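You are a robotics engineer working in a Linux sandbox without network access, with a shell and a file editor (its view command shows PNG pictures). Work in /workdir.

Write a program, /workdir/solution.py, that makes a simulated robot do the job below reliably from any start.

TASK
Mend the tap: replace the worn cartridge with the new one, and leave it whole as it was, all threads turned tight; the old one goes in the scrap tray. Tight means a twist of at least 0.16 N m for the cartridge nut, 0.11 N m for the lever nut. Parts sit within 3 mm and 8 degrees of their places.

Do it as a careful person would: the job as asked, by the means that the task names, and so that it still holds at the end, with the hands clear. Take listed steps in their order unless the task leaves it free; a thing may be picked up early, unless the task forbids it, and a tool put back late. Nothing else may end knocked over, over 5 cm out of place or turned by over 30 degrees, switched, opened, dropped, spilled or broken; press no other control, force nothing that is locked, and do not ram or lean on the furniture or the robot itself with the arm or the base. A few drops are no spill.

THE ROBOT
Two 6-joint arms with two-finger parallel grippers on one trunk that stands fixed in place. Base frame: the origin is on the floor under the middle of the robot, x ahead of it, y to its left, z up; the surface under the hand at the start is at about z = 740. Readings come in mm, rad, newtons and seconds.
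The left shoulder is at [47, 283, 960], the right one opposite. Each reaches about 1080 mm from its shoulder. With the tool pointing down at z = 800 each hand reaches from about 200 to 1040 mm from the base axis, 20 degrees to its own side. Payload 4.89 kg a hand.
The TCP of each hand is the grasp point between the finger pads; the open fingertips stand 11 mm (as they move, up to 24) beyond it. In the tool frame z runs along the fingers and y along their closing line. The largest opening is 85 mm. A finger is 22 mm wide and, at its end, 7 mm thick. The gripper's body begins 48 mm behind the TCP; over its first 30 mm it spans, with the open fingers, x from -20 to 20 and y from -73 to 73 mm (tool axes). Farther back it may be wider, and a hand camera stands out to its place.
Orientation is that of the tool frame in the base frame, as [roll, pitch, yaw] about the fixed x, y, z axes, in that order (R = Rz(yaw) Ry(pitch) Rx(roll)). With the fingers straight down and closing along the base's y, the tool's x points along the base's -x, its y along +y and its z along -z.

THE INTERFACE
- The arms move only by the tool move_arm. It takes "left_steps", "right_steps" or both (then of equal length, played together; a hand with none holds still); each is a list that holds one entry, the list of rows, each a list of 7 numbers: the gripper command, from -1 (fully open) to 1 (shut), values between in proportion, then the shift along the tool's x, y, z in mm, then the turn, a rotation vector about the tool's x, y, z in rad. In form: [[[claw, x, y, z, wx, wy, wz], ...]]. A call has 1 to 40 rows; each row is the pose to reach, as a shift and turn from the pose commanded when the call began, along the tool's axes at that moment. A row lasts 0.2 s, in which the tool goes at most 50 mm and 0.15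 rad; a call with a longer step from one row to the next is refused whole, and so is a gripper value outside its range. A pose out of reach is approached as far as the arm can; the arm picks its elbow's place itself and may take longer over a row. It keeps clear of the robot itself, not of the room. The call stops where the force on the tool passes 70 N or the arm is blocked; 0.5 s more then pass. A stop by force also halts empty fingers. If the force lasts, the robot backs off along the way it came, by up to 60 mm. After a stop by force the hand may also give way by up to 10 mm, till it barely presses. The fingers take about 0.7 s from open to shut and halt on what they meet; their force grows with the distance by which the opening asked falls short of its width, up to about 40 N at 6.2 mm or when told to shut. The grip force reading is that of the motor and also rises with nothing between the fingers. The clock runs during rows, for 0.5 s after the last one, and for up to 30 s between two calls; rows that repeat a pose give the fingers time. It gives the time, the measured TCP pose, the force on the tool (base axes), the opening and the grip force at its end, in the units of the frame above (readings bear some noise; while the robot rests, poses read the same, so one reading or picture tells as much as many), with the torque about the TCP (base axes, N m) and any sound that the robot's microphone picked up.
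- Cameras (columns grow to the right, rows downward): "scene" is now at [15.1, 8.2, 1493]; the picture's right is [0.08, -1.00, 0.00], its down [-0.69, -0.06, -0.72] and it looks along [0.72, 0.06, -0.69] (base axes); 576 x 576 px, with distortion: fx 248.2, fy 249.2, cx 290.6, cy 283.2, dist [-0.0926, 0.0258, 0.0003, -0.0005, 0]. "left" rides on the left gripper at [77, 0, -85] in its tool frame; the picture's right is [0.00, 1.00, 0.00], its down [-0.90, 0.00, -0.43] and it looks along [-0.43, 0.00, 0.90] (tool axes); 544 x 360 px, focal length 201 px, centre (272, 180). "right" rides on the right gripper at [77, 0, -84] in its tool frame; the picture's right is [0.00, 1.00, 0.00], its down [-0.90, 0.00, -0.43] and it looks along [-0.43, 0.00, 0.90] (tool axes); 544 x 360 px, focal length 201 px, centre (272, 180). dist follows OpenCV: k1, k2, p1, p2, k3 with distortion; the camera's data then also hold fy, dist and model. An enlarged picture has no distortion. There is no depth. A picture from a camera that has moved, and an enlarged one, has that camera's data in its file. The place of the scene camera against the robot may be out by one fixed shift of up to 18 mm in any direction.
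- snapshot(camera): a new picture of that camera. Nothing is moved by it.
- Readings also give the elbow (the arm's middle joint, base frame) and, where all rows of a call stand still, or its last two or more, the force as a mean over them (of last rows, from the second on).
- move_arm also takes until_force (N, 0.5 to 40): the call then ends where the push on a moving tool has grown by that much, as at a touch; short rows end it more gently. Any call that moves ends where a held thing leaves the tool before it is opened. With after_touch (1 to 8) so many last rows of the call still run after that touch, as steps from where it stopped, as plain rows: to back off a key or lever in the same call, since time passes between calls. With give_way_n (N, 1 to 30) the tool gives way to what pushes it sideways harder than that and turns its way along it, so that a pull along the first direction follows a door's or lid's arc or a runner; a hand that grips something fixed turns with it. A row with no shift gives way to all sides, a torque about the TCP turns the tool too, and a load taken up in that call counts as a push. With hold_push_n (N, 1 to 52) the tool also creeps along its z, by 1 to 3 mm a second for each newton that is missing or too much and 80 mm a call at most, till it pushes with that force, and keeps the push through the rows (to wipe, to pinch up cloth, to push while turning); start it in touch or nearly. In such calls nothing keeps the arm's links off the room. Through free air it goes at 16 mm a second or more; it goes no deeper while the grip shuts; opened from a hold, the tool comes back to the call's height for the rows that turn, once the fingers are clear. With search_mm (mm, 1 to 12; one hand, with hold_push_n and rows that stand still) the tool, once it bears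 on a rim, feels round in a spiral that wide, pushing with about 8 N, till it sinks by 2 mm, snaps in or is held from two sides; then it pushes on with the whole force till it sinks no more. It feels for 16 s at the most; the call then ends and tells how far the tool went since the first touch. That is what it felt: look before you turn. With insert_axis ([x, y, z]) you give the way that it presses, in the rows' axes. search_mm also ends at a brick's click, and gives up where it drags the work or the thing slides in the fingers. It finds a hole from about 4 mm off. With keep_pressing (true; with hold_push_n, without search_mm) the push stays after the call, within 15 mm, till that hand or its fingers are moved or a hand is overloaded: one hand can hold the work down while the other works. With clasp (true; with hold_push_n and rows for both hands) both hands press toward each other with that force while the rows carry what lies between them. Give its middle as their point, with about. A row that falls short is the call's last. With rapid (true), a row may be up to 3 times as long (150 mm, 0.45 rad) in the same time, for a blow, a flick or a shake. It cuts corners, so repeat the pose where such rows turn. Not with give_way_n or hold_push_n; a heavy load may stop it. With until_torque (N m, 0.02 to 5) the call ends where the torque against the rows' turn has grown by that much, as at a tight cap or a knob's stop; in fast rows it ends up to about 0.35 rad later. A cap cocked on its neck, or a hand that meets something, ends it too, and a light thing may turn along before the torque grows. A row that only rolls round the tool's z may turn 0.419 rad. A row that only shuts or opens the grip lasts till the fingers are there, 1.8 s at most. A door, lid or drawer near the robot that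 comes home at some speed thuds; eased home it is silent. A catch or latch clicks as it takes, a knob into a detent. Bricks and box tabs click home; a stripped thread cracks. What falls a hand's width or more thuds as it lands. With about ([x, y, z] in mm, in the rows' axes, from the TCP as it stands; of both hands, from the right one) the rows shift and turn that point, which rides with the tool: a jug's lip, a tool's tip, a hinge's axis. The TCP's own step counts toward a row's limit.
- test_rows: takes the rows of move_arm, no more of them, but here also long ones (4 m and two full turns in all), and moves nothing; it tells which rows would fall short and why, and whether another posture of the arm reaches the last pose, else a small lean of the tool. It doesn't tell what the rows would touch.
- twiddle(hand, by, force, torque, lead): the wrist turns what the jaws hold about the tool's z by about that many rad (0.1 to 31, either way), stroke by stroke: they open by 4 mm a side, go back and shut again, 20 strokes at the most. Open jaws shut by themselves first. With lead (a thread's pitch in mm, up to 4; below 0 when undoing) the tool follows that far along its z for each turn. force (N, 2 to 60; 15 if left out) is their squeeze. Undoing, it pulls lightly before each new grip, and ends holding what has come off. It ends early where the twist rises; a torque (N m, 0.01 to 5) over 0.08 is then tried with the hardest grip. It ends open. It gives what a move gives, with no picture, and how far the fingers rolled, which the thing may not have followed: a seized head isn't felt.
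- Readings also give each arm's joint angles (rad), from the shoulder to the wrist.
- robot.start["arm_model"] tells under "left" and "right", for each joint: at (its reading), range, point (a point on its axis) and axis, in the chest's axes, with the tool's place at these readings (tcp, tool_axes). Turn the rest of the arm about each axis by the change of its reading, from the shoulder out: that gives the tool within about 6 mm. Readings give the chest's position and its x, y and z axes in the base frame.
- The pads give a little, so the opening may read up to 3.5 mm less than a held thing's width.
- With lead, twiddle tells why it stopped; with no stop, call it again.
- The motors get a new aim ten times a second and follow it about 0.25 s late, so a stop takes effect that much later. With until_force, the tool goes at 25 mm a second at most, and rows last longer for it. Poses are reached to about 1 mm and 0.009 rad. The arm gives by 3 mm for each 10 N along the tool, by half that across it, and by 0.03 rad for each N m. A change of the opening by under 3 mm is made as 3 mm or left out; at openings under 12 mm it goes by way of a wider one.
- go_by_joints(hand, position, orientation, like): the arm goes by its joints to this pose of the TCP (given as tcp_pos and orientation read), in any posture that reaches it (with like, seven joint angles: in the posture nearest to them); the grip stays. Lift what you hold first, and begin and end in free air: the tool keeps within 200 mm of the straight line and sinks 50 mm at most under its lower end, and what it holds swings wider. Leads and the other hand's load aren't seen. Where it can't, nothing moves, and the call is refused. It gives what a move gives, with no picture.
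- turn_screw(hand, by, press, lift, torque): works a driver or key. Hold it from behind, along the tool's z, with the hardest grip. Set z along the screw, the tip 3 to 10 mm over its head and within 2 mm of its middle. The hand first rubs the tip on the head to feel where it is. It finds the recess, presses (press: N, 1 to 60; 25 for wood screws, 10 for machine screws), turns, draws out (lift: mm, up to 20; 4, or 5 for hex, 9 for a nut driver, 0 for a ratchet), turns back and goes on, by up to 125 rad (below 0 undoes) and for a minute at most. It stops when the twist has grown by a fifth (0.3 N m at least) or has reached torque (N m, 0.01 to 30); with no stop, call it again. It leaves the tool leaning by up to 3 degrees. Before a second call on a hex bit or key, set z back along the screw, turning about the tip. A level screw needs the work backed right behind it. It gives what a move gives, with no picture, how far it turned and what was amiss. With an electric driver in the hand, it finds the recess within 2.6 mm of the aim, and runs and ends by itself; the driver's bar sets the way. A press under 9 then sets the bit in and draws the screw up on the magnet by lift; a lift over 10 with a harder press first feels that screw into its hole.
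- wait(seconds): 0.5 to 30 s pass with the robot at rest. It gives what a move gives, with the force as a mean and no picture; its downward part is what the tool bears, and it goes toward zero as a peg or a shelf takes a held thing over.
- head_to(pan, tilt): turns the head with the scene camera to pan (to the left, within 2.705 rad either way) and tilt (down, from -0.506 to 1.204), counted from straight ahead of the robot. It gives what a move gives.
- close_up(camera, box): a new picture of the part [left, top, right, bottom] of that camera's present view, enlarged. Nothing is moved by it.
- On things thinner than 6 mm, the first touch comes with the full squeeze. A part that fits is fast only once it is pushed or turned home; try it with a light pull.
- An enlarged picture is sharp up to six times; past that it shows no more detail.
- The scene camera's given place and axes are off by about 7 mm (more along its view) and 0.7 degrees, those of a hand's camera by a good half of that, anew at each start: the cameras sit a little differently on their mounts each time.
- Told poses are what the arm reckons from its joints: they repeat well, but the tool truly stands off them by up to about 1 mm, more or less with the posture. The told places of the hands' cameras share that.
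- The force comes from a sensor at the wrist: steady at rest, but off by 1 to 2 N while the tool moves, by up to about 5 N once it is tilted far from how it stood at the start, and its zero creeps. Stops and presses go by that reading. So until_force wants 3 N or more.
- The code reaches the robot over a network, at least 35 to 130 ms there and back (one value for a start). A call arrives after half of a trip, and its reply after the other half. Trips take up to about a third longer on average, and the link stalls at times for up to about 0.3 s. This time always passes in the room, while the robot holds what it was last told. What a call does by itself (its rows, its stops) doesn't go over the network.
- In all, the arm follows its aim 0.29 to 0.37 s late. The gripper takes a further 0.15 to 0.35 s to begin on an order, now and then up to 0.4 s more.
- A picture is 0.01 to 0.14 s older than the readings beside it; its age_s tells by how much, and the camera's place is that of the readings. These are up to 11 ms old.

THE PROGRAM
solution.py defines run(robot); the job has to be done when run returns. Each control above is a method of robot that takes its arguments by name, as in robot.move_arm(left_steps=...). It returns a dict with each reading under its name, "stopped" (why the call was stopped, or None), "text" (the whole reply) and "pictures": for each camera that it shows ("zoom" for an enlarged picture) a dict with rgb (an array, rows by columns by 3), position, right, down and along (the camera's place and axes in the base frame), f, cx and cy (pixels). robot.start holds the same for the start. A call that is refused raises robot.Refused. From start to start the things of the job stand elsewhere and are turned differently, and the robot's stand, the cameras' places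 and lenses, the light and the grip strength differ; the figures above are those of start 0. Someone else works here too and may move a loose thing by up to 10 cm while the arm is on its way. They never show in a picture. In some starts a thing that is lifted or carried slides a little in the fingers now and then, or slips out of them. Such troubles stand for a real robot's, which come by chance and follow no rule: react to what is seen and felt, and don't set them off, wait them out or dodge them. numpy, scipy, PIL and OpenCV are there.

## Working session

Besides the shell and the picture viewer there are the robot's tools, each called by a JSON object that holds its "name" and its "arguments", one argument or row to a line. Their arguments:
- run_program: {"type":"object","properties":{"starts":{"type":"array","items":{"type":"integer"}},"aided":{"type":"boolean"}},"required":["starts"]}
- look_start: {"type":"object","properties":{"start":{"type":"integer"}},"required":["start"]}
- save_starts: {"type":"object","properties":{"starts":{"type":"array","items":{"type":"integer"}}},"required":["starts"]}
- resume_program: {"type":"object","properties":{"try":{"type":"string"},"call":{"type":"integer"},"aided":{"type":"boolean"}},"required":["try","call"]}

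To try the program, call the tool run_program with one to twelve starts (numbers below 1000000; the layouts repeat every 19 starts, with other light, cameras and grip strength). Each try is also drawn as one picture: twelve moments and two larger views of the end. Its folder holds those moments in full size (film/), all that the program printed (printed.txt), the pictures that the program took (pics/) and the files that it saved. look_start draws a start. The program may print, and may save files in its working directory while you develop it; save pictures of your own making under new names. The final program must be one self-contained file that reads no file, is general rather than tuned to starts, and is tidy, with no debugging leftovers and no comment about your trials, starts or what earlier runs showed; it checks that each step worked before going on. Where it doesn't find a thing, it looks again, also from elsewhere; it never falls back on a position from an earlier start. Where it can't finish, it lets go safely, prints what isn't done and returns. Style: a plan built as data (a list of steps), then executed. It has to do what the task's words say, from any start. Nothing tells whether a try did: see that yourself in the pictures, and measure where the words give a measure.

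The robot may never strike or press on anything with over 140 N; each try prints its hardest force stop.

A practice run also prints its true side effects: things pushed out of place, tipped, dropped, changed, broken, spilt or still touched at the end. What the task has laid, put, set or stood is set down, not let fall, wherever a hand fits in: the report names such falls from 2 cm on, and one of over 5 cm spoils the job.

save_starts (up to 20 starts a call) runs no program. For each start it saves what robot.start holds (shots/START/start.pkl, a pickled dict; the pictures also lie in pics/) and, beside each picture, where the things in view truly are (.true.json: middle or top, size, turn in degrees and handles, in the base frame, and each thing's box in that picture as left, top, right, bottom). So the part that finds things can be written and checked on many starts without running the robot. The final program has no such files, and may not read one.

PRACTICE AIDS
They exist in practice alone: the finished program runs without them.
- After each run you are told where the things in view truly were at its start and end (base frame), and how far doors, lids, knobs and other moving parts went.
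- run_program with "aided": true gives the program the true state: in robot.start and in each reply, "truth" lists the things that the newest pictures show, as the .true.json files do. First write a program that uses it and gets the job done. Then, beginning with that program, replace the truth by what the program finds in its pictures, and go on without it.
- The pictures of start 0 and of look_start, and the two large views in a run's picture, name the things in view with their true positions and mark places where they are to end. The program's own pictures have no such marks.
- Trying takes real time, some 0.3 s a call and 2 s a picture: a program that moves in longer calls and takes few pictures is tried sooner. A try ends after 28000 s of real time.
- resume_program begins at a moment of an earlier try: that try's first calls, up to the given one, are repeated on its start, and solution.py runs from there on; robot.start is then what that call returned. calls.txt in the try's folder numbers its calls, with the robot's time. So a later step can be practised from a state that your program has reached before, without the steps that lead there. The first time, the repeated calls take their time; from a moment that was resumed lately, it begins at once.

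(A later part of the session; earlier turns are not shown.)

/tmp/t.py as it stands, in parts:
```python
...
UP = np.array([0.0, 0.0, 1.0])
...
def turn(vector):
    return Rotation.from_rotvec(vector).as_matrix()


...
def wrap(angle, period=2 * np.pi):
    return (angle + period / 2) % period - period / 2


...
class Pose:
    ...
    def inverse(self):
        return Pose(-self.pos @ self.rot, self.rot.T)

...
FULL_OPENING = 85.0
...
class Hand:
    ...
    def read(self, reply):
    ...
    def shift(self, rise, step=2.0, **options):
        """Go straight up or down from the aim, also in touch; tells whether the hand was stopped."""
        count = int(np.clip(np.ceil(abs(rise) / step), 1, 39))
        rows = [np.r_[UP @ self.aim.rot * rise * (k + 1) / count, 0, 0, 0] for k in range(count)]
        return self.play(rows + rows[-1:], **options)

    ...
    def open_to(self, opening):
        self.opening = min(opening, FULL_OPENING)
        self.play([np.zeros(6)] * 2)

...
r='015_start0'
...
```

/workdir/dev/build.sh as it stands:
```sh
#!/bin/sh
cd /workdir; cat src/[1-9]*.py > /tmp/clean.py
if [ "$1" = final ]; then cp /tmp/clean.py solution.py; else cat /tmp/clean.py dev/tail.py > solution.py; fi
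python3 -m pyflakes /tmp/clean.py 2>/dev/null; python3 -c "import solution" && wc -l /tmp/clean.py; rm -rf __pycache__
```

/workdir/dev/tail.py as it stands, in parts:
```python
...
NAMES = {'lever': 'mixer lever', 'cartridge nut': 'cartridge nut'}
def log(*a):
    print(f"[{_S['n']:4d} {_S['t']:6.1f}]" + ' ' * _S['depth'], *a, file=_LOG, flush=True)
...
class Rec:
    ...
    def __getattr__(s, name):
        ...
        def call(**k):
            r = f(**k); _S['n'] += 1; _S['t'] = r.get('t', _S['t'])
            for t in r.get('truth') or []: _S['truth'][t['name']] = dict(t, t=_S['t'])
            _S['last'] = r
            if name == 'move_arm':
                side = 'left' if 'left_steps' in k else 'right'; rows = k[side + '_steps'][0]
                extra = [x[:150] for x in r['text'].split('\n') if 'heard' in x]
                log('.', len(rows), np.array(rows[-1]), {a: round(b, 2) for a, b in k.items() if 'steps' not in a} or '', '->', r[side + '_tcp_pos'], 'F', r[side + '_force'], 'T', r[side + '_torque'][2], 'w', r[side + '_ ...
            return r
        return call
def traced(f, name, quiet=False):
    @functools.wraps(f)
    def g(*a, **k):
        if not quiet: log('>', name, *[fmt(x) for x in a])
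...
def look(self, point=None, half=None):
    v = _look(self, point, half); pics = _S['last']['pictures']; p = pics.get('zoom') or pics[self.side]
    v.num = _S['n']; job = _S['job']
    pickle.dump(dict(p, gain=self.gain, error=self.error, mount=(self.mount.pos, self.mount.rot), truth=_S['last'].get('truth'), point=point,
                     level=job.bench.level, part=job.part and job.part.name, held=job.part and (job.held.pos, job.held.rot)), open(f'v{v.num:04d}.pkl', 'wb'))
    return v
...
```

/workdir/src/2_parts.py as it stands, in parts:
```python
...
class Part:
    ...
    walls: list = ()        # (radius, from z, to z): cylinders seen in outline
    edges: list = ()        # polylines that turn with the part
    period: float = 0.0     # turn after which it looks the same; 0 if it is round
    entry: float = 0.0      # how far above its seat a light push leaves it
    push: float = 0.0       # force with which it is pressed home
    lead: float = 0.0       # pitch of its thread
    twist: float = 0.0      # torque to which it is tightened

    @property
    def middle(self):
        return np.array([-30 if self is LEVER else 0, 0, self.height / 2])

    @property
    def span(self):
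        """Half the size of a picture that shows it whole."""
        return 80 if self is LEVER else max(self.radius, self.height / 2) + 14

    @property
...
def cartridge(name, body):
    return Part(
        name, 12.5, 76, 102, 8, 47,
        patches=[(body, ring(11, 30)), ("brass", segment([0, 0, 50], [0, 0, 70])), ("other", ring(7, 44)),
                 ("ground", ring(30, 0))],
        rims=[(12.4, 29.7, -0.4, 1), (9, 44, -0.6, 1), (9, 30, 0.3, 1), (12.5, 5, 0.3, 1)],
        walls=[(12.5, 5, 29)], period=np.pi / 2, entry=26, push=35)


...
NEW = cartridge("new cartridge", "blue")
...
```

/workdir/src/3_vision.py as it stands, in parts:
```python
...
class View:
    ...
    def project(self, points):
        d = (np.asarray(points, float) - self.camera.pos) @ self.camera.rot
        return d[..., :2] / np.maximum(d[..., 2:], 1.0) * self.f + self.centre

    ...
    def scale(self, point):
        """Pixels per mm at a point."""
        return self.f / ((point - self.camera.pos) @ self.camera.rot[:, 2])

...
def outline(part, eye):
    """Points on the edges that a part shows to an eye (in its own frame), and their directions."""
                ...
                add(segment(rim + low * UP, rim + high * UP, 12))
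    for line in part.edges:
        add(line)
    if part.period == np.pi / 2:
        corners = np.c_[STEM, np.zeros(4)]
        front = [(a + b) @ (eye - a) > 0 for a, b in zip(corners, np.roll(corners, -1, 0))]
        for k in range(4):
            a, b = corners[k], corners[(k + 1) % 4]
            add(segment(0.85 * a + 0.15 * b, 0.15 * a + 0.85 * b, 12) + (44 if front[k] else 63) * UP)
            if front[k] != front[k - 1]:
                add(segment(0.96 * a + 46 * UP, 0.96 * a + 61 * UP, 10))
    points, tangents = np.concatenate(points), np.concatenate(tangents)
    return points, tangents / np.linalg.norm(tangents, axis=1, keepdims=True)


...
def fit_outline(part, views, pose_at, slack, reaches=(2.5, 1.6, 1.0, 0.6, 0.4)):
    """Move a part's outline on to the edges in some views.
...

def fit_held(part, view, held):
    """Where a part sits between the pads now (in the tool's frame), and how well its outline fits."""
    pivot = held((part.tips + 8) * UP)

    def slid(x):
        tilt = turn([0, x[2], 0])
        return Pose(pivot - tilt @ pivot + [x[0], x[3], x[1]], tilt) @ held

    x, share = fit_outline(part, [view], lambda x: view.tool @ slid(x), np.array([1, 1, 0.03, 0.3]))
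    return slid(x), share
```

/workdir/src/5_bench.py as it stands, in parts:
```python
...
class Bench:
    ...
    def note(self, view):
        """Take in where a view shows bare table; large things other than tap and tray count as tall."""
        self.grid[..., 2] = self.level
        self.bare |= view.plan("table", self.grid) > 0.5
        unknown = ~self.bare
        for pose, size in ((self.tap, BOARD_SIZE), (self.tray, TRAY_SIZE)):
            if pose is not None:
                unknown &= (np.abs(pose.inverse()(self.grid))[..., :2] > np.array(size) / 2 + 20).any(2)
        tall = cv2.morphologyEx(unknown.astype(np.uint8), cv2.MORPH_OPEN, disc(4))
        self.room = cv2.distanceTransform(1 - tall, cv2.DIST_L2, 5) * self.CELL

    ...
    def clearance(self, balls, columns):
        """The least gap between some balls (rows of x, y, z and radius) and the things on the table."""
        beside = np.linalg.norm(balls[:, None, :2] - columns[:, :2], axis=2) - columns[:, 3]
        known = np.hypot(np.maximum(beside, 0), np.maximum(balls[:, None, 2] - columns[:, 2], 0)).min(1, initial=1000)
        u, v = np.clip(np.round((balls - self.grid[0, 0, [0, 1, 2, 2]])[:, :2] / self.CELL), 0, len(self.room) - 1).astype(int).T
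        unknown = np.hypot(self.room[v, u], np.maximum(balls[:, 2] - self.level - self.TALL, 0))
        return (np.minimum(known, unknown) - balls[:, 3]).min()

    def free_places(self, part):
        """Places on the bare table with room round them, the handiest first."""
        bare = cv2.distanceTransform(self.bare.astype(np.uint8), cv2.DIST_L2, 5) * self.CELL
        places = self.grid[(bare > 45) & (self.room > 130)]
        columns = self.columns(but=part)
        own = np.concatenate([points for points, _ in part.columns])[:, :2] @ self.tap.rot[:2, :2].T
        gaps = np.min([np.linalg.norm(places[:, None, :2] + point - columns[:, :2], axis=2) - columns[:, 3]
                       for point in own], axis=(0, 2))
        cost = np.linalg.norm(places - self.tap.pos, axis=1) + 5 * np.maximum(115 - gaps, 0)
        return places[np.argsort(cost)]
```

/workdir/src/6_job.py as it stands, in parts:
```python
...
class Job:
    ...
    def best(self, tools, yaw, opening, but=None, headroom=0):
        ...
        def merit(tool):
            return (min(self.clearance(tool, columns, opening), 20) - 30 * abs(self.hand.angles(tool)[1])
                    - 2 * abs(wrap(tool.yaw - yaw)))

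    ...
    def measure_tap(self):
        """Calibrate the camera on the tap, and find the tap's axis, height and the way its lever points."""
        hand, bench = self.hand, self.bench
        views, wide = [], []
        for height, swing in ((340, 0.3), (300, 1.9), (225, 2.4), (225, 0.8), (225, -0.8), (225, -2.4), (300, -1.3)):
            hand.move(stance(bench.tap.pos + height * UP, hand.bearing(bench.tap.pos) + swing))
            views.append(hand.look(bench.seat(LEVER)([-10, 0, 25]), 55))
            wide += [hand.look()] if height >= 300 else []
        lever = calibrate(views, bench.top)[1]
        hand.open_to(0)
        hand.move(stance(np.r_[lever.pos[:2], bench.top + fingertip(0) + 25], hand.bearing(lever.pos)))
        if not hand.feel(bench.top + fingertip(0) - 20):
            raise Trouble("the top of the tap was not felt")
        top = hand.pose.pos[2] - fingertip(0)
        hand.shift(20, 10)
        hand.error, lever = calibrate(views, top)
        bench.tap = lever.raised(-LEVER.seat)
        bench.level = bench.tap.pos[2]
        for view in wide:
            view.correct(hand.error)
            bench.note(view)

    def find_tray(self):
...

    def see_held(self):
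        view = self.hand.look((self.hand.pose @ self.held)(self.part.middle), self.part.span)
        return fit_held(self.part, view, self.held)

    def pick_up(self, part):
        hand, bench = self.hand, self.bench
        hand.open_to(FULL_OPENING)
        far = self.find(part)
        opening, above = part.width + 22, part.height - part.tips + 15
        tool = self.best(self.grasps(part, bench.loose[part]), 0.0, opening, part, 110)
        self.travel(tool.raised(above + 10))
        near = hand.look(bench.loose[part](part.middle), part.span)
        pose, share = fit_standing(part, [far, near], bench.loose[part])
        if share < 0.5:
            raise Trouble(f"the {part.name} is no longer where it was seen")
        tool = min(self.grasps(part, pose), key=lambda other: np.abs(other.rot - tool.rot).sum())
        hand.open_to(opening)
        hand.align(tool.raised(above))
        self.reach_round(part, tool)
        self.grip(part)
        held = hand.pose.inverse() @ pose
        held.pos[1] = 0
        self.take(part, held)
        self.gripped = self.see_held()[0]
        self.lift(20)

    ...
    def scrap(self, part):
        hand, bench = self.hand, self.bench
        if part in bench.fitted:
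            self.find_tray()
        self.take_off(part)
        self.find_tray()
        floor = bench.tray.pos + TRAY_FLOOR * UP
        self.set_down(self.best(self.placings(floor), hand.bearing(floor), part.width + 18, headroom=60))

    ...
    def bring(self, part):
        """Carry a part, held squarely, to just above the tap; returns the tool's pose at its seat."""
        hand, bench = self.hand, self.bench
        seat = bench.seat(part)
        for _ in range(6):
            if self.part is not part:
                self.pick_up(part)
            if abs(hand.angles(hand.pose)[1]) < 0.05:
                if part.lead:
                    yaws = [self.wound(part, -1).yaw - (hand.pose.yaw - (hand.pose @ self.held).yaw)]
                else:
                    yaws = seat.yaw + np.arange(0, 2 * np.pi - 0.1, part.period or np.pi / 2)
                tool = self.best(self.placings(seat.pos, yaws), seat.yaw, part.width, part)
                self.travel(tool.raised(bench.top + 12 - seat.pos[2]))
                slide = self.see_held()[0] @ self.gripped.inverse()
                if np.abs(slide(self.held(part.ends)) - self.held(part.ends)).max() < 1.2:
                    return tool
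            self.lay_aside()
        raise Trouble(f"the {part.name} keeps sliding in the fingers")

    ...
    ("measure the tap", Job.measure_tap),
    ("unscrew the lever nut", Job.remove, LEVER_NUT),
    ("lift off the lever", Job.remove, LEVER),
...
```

View /workdir/pics/m1.png

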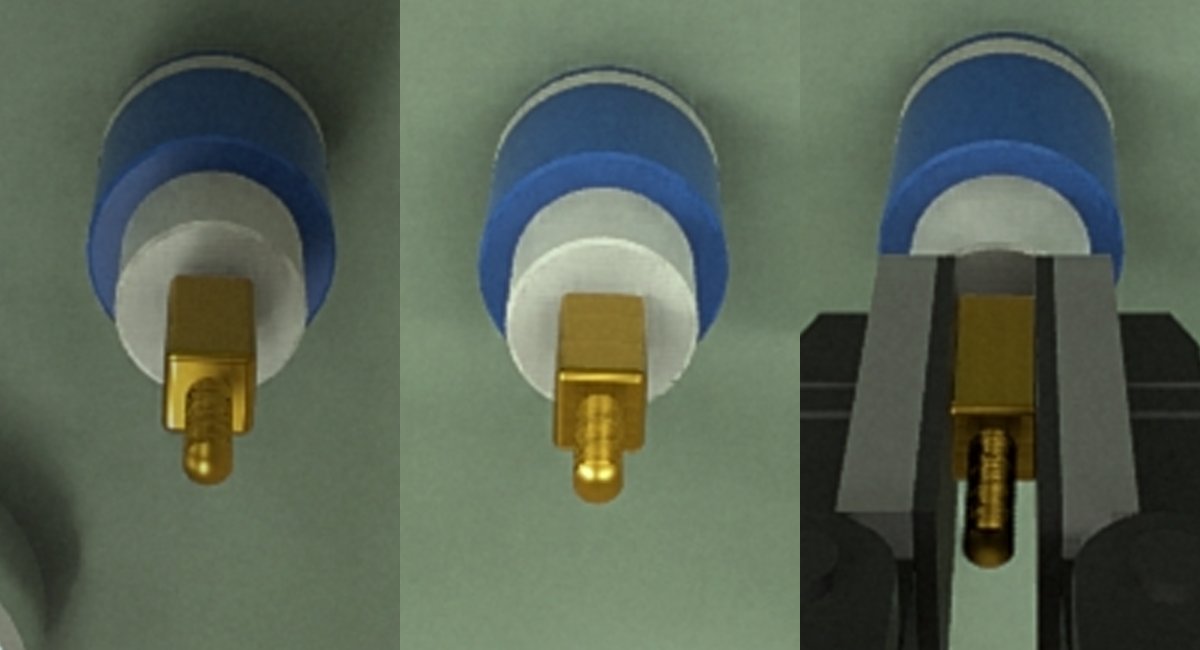

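```bash
cd /workdir; cat > dev/ed.py <<'EOF'
def sub(f,a,b,n=1):
    p='/workdir/src/'+f if '/' not in f else f; s=open(p).read()
    assert a in s,(f,a)
    if n==1: assert s.count(a)==1,(f,a,s.count(a))
    open(p,'w').write(s.replace(a,b))
def cut(f,a,b,new):
    p='/workdir/src/'+f if '/' not in f else f; s=open(p).read(); i=s.index(a); j=s.index(b,i) if b else len(s)
    open(p,'w').write(s[:i]+new+s[j:])
EOF
cd dev; python3 - <<'EOF'
from ed import *
sub('2_parts.py','rims=[(12.4, 29.7, -0.4, 1), (9, 44, -0.6, 1), (9, 30, 0.3, 1), (12.5, 5, 0.3, 1)]','rims=[(12.4, 29.7, -0.2, 1), (9, 44.2, -0.4, 1), (9, 30, 0.3, 1), (12.5, 6.5, 0.4, 1)]')
sub('3_vision.py','(44 if front[k] else 63)','(44.5 if front[k] else 62)')
cut('2_parts.py','    @property\n    def ends','    @property\n    def columns','')
cut('3_vision.py','def fit_held',None,'''def fit_held(part, view, held):
    """Where a part sits between the pads now (in the tool's frame), and how well its outline fits."""
    pivot = held((part.tips + 8) * UP)

    def slid(x):
        tilt = turn([0, x[2], 0])
        return Pose(pivot - tilt @ pivot + [x[0], x[3], x[1]], tilt) @ held

    x, share = fit_outline(part, [view], lambda x: view.tool @ slid(x), np.array([0.7, 0.7, 0.015, 0.3]))
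    return slid(x), share


def apparent_shift(part, view, first, second):
    """How far apart a part's outlines lie in a view at two poses, in mm."""
    points = outline(part, first.inverse()(view.camera.pos))[0]
    gaps = np.linalg.norm(view.project(first(points)) - view.project(second(points)), axis=1)
    return np.percentile(gaps, 90) / view.scale(first(part.middle))


''')
sub('5_bench.py','''        unknown = ~self.bare
''','''        hull = cv2.convexHull(cv2.findNonZero(self.bare.astype(np.uint8)))
        unknown = ~self.bare & (cv2.fillConvexPoly(np.zeros(self.bare.shape, np.uint8), hull, 1) > 0)
''')
sub('5_bench.py','(bare > 45)','(bare > 70)')
sub('6_job.py','''(min(self.clearance(tool, columns, opening), 20) - 30 * abs''','''(min(self.clearance(tool, columns, opening), 14) - 60 * abs''')
cut('6_job.py','    def see_held','    def pick_up','''    def see_held(self, held):
        """Where the held part is seen in the tool's frame, how well it is seen, and how far it seems from a pose."""
        part, tool = self.part, self.hand.pose
        view = self.hand.look((tool @ held)(part.middle), part.span)
        seen, share = fit_held(part, view, held)
        return seen, share, apparent_shift(part, view, tool @ held, tool @ seen)

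''')
sub('6_job.py','self.gripped = self.see_held()[0]','self.gripped = self.see_held(held)')
sub('6_job.py','''                slide = self.see_held()[0] @ self.gripped.inverse()
                if np.abs(slide(self.held(part.ends)) - self.held(part.ends)).max() < 1.2:
''','''                _, share, shift = self.see_held(self.gripped[0])
                if shift < 0.7 and share > 0.7 * self.gripped[1]:
''')
sub('6_job.py','''    ("unscrew the lever nut"''','''    ("find the new cartridge", Job.find, NEW),
    ("find the scrap tray", Job.find_tray),
    ("unscrew the lever nut"''')
sub('6_job.py','''        if part in bench.fitted:
            self.find_tray()
''','')
sub('6_job.py','''        hand.shift(20, 10)
        hand.error''','''        hand.shift(20, 10)
        hand.open_to(FULL_OPENING)
        hand.error''')
sub('/workdir/dev/tail.py','''            for t in r.get('truth') or []: _S['truth'][t['name']] = dict(t, t=_S['t'])
''','''            for t in r.get('truth') or []:
                old = _S['truth'].get(t['name']); job = _S['job']; _S['truth'][t['name']] = dict(t, t=_S['t'])
                if 'centre' not in t: continue
                if job and job.part and NAMES.get(job.part.name, job.part.name) == t['name']:
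                    e = job.hand.pose @ job.held; log('HELD', t['name'], 'true-believed', np.array(t['centre']) - e(job.part.middle * [1.18, 1, 1]), 'tilt', t['tilt'], 'dyaw', round(np.degrees(wrap(np.radians(t['yaw'] + 90) - e.yaw, job.part.period or 1e-9)), 1))
                elif job:
                    part = next((p for p in job.bench.loose if NAMES.get(p.name, p.name) == t['name']), None)
                    if part is not None:
                        d = np.array(t['centre']) - job.bench.loose[part](part.middle * [1.18, 1, 1])
                        if np.linalg.norm(d) > 6 and (old is None or old['centre'] != t['centre']): log('MOVED', t['name'], d, 'tilt', t['tilt'], 'yaw', t['yaw'], 'tcp', job.hand.pose.pos)
''')
EOF
cd ..; dev/build.sh
```

```text
1123 /tmp/clean.py
```

{"name": "run_program", "arguments": {
  "starts": [0,1,2,3],
  "aided": true
}}

```text
start 0: the program ran to its end; ended at 581 s after 321 calls; force stops 0; side effects: none; picture: runs/016_start0/film.png
truly, at the start (base frame, mm): new cartridge middle [614.0, 80.0, 778.0], turned 179.0 degrees; mixer lever middle [714.0, 150.0, 898.0], turned -90.0 degrees; dome cover middle [750.0, 150.0, 870.0], turned -90.0 degrees; lever nut middle [750.0, 150.0, 916.0], turned -90.0 degrees; scrap top [760.0, -130.0, 744.0], turned -90.0 degrees
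truly, at the end (base frame, mm): mixer lever middle [536.0, 280.0, 751.0], turned -90.0 degrees; dome cover middle [601.0, -49.0, 754.0], turned -89.0 degrees; worn cartridge middle [761.0, -132.0, 782.0], turned -120.0 degrees; scrap top [760.0, -130.0, 744.0], turned -90.0 degrees; scrap tray middle [760.0, -130.0, 754.0], turned -90.0 degrees
press on the dome cover: the dome cover is no longer where it was seen
press on the dome cover: the dome cover is no longer where it was seen
press on the dome cover: the dome cover is no longer where it was seen
press on the dome cover: the dome cover is no longer where it was seen
Not done: press on the dome cover; put on the lever; screw the lever nut tight; take the hand away
t 580.4 calls 321

start 1: the program ran to its end; ended at 1156 s after 781 calls; force stops 0; side effects: none; picture: runs/016_start1/film.png
truly, at the start (base frame, mm): new cartridge middle [923.0, 191.0, 778.0], turned 88.0 degrees; mixer lever middle [764.0, 250.0, 898.0], turned -90.0 degrees; dome cover middle [800.0, 250.0, 870.0], turned -90.0 degrees; lever nut middle [800.0, 250.0, 916.0], turned -90.0 degrees; scrap top [810.0, -30.0, 744.0], turned -90.0 degrees
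truly, at the end (base frame, mm): new cartridge middle [801.0, 250.0, 880.0], turned 91.0 degrees; mixer lever middle [593.0, 109.0, 751.0], turned -90.0 degrees; cartridge nut middle [528.0, 250.0, 748.0], turned 105.0 degrees; dome cover middle [619.0, 379.0, 754.0], turned -90.0 degrees; worn cartridge middle [811.0, -29.0, 782.0], turned -60.0 degrees; scrap top [810.0, -30.0, 744.0], turned -90.0 degrees; scrap tray middle [810.0, -30.0, 754.0], turned -90.0 degrees
screw the cartridge nut tight: the cartridge nut keeps sliding in the fingers
screw the cartridge nut tight: the cartridge nut keeps sliding in the fingers
screw the cartridge nut tight: the cartridge nut keeps sliding in the fingers
screw the cartridge nut tight: the cartridge nut keeps sliding in the fingers
Not done: screw the cartridge nut tight; press on the dome cover; put on the lever; screw the lever nut tight; take the hand away
t 1155.9 calls 781

start 2: the program ran to its end; ended at 770 s after 415 calls; force stops 0; side effects: none; picture: runs/016_start2/film.png
truly, at the start (base frame, mm): new cartridge middle [516.0, 96.0, 778.0], turned 103.0 degrees; mixer lever middle [614.0, 50.0, 898.0], turned -90.0 degrees; dome cover middle [650.0, 50.0, 870.0], turned -90.0 degrees; lever nut middle [650.0, 50.0, 916.0], turned -90.0 degrees; scrap top [569.0, -122.0, 744.0], turned 136.0 degrees
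truly, at the end (base frame, mm): new cartridge middle [650.0, 50.0, 880.0], turned 179.0 degrees; mixer lever middle [614.0, 49.0, 898.0], turned -90.0 degrees; dome cover middle [649.0, 50.0, 870.0], turned -90.0 degrees; lever nut middle [650.0, 50.0, 916.0], turned 164.0 degrees; worn cartridge middle [572.0, -124.0, 782.0], turned -120.0 degrees; scrap top [569.0, -122.0, 744.0], turned 136.0 degrees
The tap is mended.
t 769.5 calls 415

start 3: the program ran to its end; ended at 992 s after 689 calls; force stops 0; side effects: none; picture: runs/016_start3/film.png
truly, at the start (base frame, mm): new cartridge middle [808.0, 1.0, 778.0], turned -121.0 degrees; mixer lever middle [664.0, 50.0, 898.0], turned -90.0 degrees; dome cover middle [700.0, 50.0, 870.0], turned -90.0 degrees; lever nut middle [700.0, 50.0, 916.0], turned -90.0 degrees; scrap top [710.0, -230.0, 744.0], turned -90.0 degrees; scrap tray middle [710.0, -230.0, 754.0], turned -90.0 degrees
truly, at the end (base frame, mm): new cartridge middle [700.0, 49.0, 880.0], turned 179.0 degrees; mixer lever middle [493.0, 190.0, 751.0], turned -90.0 degrees; cartridge nut middle [429.0, 50.0, 748.0], turned 75.0 degrees; dome cover middle [519.0, -80.0, 754.0], turned -89.0 degrees; lever nut middle [700.0, 261.0, 747.0], turned 49.0 degrees; worn cartridge middle [708.0, -231.0, 782.0], turned -120.0 degrees; scrap top [710.0, -230.0, 744.0], turned -90.0 degrees; scrap tray middle [710.0, -230.0, 754.0], turned -90.0 degrees
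screw the cartridge nut tight: the cartridge nut is no longer where it was seen
screw the cartridge nut tight: the cartridge nut keeps sliding in the fingers
screw the cartridge nut tight: the cartridge nut keeps sliding in the fingers
screw the cartridge nut tight: the cartridge nut keeps sliding in the fingers
Not done: screw the cartridge nut tight; press on the dome cover; put on the lever; screw the lever nut tight; take the hand away
t 992.0 calls 689
```

```bash
cd /workdir; for s in 0 1 2 3; do echo == $s; grep 'MOVED\|TROUBLE\|< see_held\|HELD\|reach_round\|heard' runs/016_start$s/log.txt | grep -v 'TROUBLE \(fit\|bring\)\|> reach_round.*\(y-1[3-9]\)' | sed 's/  */ /g; s/ \. [0-9]* \[.*heard/ heard/' | head -${N:-34} | cut -c1-170; done
```

```text
== 0
[ 88 138.9] HELD lever nut true-believed [ 0.21 -0.29 17.61] tilt 0 dyaw -0.0
[ 89 141.6] HELD lever nut true-believed [-29.69 211.01 -8.49] tilt 1 dyaw 0.0
[ 90 143.8] HELD lever nut true-believed [ -0.06 -0.71 -151.09] tilt 0 dyaw 0.0
[ 91 145.9] HELD lever nut true-believed [ 0.06 -0.96 -25.69] tilt 0 dyaw -0.0
[ 92 148.0] HELD lever nut true-believed [ 0.06 -0.76 -9.49] tilt 0 dyaw -0.0
[ 99 162.7] > reach_round lever P([749.29 149.42 912.31] y-0.9 t0.0)
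[ 103 172.5] HELD mixer lever true-believed [ 0.21 -0.87 25.3 ] tilt 2 dyaw 0.9
[ 104 175.4] HELD mixer lever true-believed [-179.09 131.53 -10.3 ] tilt 2 dyaw 0.9
[ 105 177.4] HELD mixer lever true-believed [ -0.15 -0.05 -149.46] tilt 2 dyaw 0.9
[ 106 179.3] HELD mixer lever true-believed [ 0.45 0.25 -25.46] tilt 2 dyaw 0.9
[ 107 181.3] HELD mixer lever true-believed [ 0.95 -0.85 -9.96] tilt 2 dyaw 0.9
[ 116 195.8] > reach_round dome cover P([749.29 149.42 883.92] y-0.0 t0.0)
[ 119 203.8] heard: pop']
[ 120 207.1] HELD dome cover true-believed [ 1.01 0.38 57.7 ] tilt 0 dyaw 0.0
[ 121 210.0] HELD dome cover true-believed [-148.29 -197.42 -7. ] tilt 0 dyaw 0.0
[ 122 212.2] HELD dome cover true-believed [ 0.25 0.75 -150.6 ] tilt 0 dyaw 0.0
[ 123 214.3] HELD dome cover true-believed [ 1.17 0.69 -25.2 ] tilt 0 dyaw -0.0
[ 124 216.5] HELD dome cover true-believed [ 0.97 0.49 -10.2 ] tilt 0 dyaw -0.0
[ 166 313.0] > reach_round worn cartridge P([746.87 149.46 914.57] y-0.9 t8.6)
[ 173 326.6] HELD worn cartridge true-believed [ 1.14 -0.64 -0.1 ] tilt 0 dyaw 1.0
[ 174 329.0] HELD worn cartridge true-believed [ 28.14 -15.64 -171.1 ] tilt 0 dyaw 0.0
[ 175 330.1] HELD worn cartridge true-believed [ 0.94 -0.24 0.2 ] tilt 0 dyaw 0.0
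[ 176 332.3] HELD worn cartridge true-believed [ 0.94 -0.24 -25.1 ] tilt 0 dyaw 0.0
[ 177 334.5] HELD worn cartridge true-believed [ 0.54 -0.24 -9.9 ] tilt 0 dyaw 0.0
[ 189 352.9] > reach_round new cartridge P([613.83 79.51 811.66] y-90.6 t0.0)
[ 192 358.0] HELD new cartridge true-believed [ 0.35 0.49 -0.46] tilt 0 dyaw -0.4
[ 192 358.0] < see_held = [P([ 0.17 0.03 75.73] y-90.1 t1.7),0.52,1.52] 
[ 193 359.7] HELD new cartridge true-believed [ 0.35 0.49 19.54] tilt 0 dyaw -0.4
[ 194 361.5] HELD new cartridge true-believed [ 0.45 0.39 119.44] tilt 1 dyaw -0.4
[ 195 365.1] HELD new cartridge true-believed [134.58 70.43 1.14] tilt 0 dyaw -0.4
[ 196 366.3] HELD new cartridge true-believed [0.44 0.38 0.44] tilt 0 dyaw -0.3
[ 197 366.3] HELD new cartridge true-believed [-0.66 0.35 -0.36] tilt 0 dyaw -0.3
[ 197 366.3] < see_held = [P([-0.12 0.03 76.31] y-90.1 t1.8),0.46,0.06] 
[ 198 367.6] HELD new cartridge true-believed [-0.66 0.35 -0.36] tilt 0 dyaw -0.3
== 1
[ 90 140.8] HELD lever nut true-believed [-0.72 0.14 18.91] tilt 0 dyaw -0.0
[ 91 143.2] HELD lever nut true-believed [ -1.72 210.24 -9.09] tilt 1 dyaw -0.0
[ 92 145.3] HELD lever nut true-believed [ -0.55 -0.36 -151.99] tilt 0 dyaw 0.0
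[ 93 147.3] HELD lever nut true-believed [ -1.5 0.58 -24.89] tilt 0 dyaw -0.0
[ 94 149.5] HELD lever nut true-believed [-0.09 0.41 -9.79] tilt 0 dyaw -0.0
[ 101 164.0] > reach_round lever P([801.15 250.71 912.51] y0.3 t0.0)
[ 105 173.5] HELD mixer lever true-believed [-1.85 -0.3 24.9 ] tilt 2 dyaw -0.3
[ 106 176.3] HELD mixer lever true-believed [-173.05 -141.4 -9.1 ] tilt 2 dyaw -0.3
[ 107 178.2] HELD mixer lever true-believed [ -1.83 -0.43 -150.94] tilt 2 dyaw -0.3
[ 108 180.2] HELD mixer lever true-believed [ -1.93 -0.43 -26.04] tilt 2 dyaw -0.3
[ 109 182.3] HELD mixer lever true-believed [ -2.1 -0.03 -10.11] tilt 1 dyaw -0.3
[ 119 198.3] > reach_round dome cover P([801.15 250.71 884.12] y-0.0 t0.0)
[ 122 206.1] heard: pop']
[ 123 209.4] HELD dome cover true-believed [-0.95 -0.5 58. ] tilt 0 dyaw 0.0
[ 124 212.1] HELD dome cover true-believed [-181.75 127.6 -8.5 ] tilt 0 dyaw 0.0
[ 125 214.0] HELD dome cover true-believed [ -0.75 -1.29 -149.9 ] tilt 0 dyaw 0.0
[ 126 215.9] HELD dome cover true-believed [ -0.45 -1.19 -24.9 ] tilt 0 dyaw 0.0
[ 127 218.1] HELD dome cover true-believed [ -0.85 -0.19 -10.3 ] tilt 0 dyaw 0.0
[ 172 315.9] > reach_round worn cartridge P([803.57 250.73 914.77] y0.3 t8.6)
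[ 179 329.2] HELD worn cartridge true-believed [-1.28 -0.04 -1.11] tilt 17 dyaw 0.1
[ 180 332.4] HELD worn cartridge true-believed [ 20.72 -9.04 -173.11] tilt 0 dyaw -29.9
[ 181 333.5] HELD worn cartridge true-believed [-1.37 -2.6 0.69] tilt 0 dyaw -0.0
[ 182 335.5] HELD worn cartridge true-believed [ -0.24 -0.44 -25.01] tilt 0 dyaw 0.1
[ 183 337.6] HELD worn cartridge true-believed [-0.84 -1.24 -9.81] tilt 0 dyaw 0.1
[ 198 357.2] > reach_round new cartridge P([922.23 192.1 814.44] y-1.5 t8.6)
[ 201 362.4] HELD new cartridge true-believed [-0.65 -0.11 -1.77] tilt 1 dyaw -0.5
[ 201 362.4] < see_held = [P([ 7.8 -0.11 74.02] y-0.1 t9.1),0.54,0.35] 
[ 202 364.1] HELD new cartridge true-believed [-0.65 -0.11 18.23] tilt 1 dyaw -0.5
[ 203 365.9] HELD new cartridge true-believed [ -1.75 -0.11 104.03] tilt 1 dyaw -0.5
[ 204 369.6] HELD new cartridge true-believed [-243.99 317.8 -3.58] tilt 1 dyaw 1.5
[ 205 371.3] HELD new cartridge true-believed [ -1.59 0.04 -92.68] tilt 1 dyaw 0.1
[ 206 373.2] HELD new cartridge true-believed [ -1.09 -0.06 -26.38] tilt 0 dyaw 0.1
[ 207 375.2] HELD new cartridge true-believed [-1.29 -0.36 -9.18] tilt 0 dyaw 0.1
[ 222 393.5] > reach_round new cartridge P([680.66 510.49 811.65] y2.1 t0.0)
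== 2
[ 88 137.7] HELD lever nut true-believed [-0.53 -1.23 16.81] tilt 0 dyaw 0.0
[ 89 140.1] HELD lever nut true-believed [ 0.67 207.87 -8.99] tilt 0 dyaw 0.0
[ 90 142.2] HELD lever nut true-believed [ -0.54 -0.3 -151.29] tilt 0 dyaw -0.0
[ 91 144.3] HELD lever nut true-believed [ -0.44 -1.6 -25.89] tilt 0 dyaw -0.0
[ 92 146.6] HELD lever nut true-believed [ -0.34 -0.9 -10.09] tilt 0 dyaw -0.0
[ 99 161.1] > reach_round lever P([650.1 50.61 912.71] y-0.9 t0.0)
[ 103 171.1] HELD mixer lever true-believed [-0.7 -0.83 26.1 ] tilt 0 dyaw 0.9
[ 104 173.9] HELD mixer lever true-believed [-140.6 179.77 -8.3 ] tilt 0 dyaw 0.9
[ 105 176.1] HELD mixer lever true-believed [ 0.14 -1.62 -150.61] tilt 0 dyaw 1.0
[ 106 178.2] HELD mixer lever true-believed [ -0.06 -0.52 -25.81] tilt 0 dyaw 1.0
[ 107 180.3] HELD mixer lever true-believed [ -0.26 -0.32 -10.71] tilt 0 dyaw 1.0
[ 117 195.7] > reach_round dome cover P([650.1 50.61 884.32] y-0.0 t0.0)
[ 120 203.3] heard: pop']
[ 121 206.6] HELD dome cover true-believed [-0.5 -0.21 56.9 ] tilt 0 dyaw 0.0
[ 122 209.2] HELD dome cover true-believed [129.8 188.59 -8.2 ] tilt 0 dyaw -0.0
[ 123 211.2] HELD dome cover true-believed [ 0.2 -1.57 -149.7 ] tilt 0 dyaw 0.0
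[ 124 213.3] HELD dome cover true-believed [ 0.05 -1. -25.5 ] tilt 0 dyaw -0.0
[ 125 215.4] HELD dome cover true-believed [ 0.25 -1. -10.1 ] tilt 0 dyaw -0.0
[ 173 317.5] > reach_round worn cartridge P([650.1 50.61 913.5 ] y-0.9 t0.0)
[ 180 330.7] HELD worn cartridge true-believed [-0.19 0.41 -0.4 ] tilt 0 dyaw -0.3
[ 181 333.0] HELD worn cartridge true-believed [ 0.81 0.41 -174.4 ] tilt 0 dyaw -0.3
[ 182 334.1] HELD worn cartridge true-believed [-0.29 0.21 -0.2 ] tilt 0 dyaw -0.3
[ 183 336.0] HELD worn cartridge true-believed [ -0.17 0.23 -24.2 ] tilt 0 dyaw 0.2
[ 184 338.4] HELD worn cartridge true-believed [ -0.27 0.33 -11.2 ] tilt 0 dyaw 0.2
[ 196 355.9] > reach_round new cartridge P([516.65 96.32 812.36] y-77.2 t0.0)
[ 199 360.7] HELD new cartridge true-believed [-0.9 -0.37 -1.16] tilt 0 dyaw 0.2
[ 199 360.7] < see_held = [P([-0.87 0.27 75.49] y-90.2 t1.8),0.56,0.70] 
[ 200 362.4] HELD new cartridge true-believed [-0.9 -0.37 18.84] tilt 0 dyaw 0.2
[ 201 364.2] HELD new cartridge true-believed [ -0.7 -0.57 118.24] tilt 0 dyaw 0.2
[ 202 367.3] HELD new cartridge true-believed [134.9 -45.57 1.24] tilt 0 dyaw -13.8
[ 203 368.4] HELD new cartridge true-believed [-1.11 -1.18 -1.16] tilt 0 dyaw -0.2
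[ 204 368.4] HELD new cartridge true-believed [-0.28 -0.5 -0.96] tilt 0 dyaw -0.0
[ 204 368.4] < see_held = [P([-1.17 0.21 76.25] y-90.2 t2.1),0.52,0.10] 
[ 205 369.8] HELD new cartridge true-believed [-0.28 -0.5 -0.96] tilt 0 dyaw -0.0
== 3
[ 106 141.1] HELD lever nut true-believed [-0.83 0.34 18.91] tilt 0 dyaw -0.0
[ 107 143.7] HELD lever nut true-believed [ -0.53 211.44 -7.69] tilt 0 dyaw -0.0
[ 108 145.8] HELD lever nut true-believed [ -0.4 0.6 -151.09] tilt 0 dyaw -0.0
[ 109 147.8] HELD lever nut true-believed [ -0.5 0.9 -25.59] tilt 0 dyaw -0.0
[ 110 149.9] HELD lever nut true-believed [-0.8 0.9 -9.29] tilt 0 dyaw -0.0
[ 118 165.2] > reach_round lever P([700.93 49.76 912.21] y-0.9 t0.0)
[ 122 174.6] HELD mixer lever true-believed [-1.03 -0.43 26.4 ] tilt 0 dyaw 0.9
[ 123 177.3] HELD mixer lever true-believed [-171.53 139.77 -7.6 ] tilt 0 dyaw 0.9
[ 124 179.4] HELD mixer lever true-believed [ -2.43 -0.73 -150.1 ] tilt 0 dyaw 0.9
[ 125 181.5] HELD mixer lever true-believed [ -1.36 -0.53 -24.73] tilt 0 dyaw 0.9
[ 126 183.5] HELD mixer lever true-believed [ -1.43 -0.53 -10.4 ] tilt 0 dyaw 0.9
[ 136 199.0] > reach_round dome cover P([700.93 49.76 883.82] y-0.0 t0.0)
[ 139 206.6] heard: pop']
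[ 140 209.9] HELD dome cover true-believed [-0.64 0.24 57.9 ] tilt 0 dyaw -0.0
[ 141 212.5] HELD dome cover true-believed [-181.94 -129.76 -6.9 ] tilt 0 dyaw 0.0
[ 142 214.6] HELD dome cover true-believed [ -1.37 -0.18 -151.1 ] tilt 0 dyaw 0.0
[ 143 216.7] HELD dome cover true-believed [ -0.95 -0.21 -24.8 ] tilt 0 dyaw 0.0
[ 144 219.0] HELD dome cover true-believed [-1.15 -0.11 -9.9 ] tilt 0 dyaw 0.0
[ 191 317.1] > reach_round worn cartridge P([696.14 49.84 915.58] y-0.9 t17.2)
[ 198 330.5] HELD worn cartridge true-believed [-0.85 0.21 0.59] tilt 8 dyaw 0.9
[ 199 332.8] HELD worn cartridge true-believed [ 24.15 -16.79 -169.41] tilt 0 dyaw 0.9
[ 200 333.9] HELD worn cartridge true-believed [-1.38 0.25 -0.2 ] tilt 0 dyaw 0.9
[ 201 336.0] HELD worn cartridge true-believed [ -0.38 0.35 -25.3 ] tilt 0 dyaw 0.9
[ 202 338.1] HELD worn cartridge true-believed [-0.58 0.25 -9.4 ] tilt 0 dyaw -0.1
[ 217 358.3] > reach_round new cartridge P([809.25 0.54 811.25] y58.7 t0.0)
[ 220 363.5] HELD new cartridge true-believed [ 0.15 -0.78 -0.05] tilt 0 dyaw 0.3
[ 220 363.5] < see_held = [P([ 0.96 0.18 72.54] y90.1 t4.7),0.55,2.16] 
[ 221 365.1] HELD new cartridge true-believed [ 0.15 -0.78 19.95] tilt 0 dyaw 0.3
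[ 222 366.9] HELD new cartridge true-believed [ -0.05 -0.48 119.55] tilt 0 dyaw 0.3
[ 223 369.6] HELD new cartridge true-believed [-109.25 49.52 1.45] tilt 0 dyaw 30.3
[ 224 370.7] HELD new cartridge true-believed [-0.51 0.42 -0.45] tilt 0 dyaw -0.2
[ 225 370.7] HELD new cartridge true-believed [-0.61 0.42 -0.55] tilt 0 dyaw -0.2
[ 225 370.7] < see_held = [P([ 1.33 0.13 72.65] y90.1 t5.4),0.49,0.26] 
[ 226 371.9] HELD new cartridge true-believed [-0.61 0.42 -0.55] tilt 0 dyaw -0.2
```

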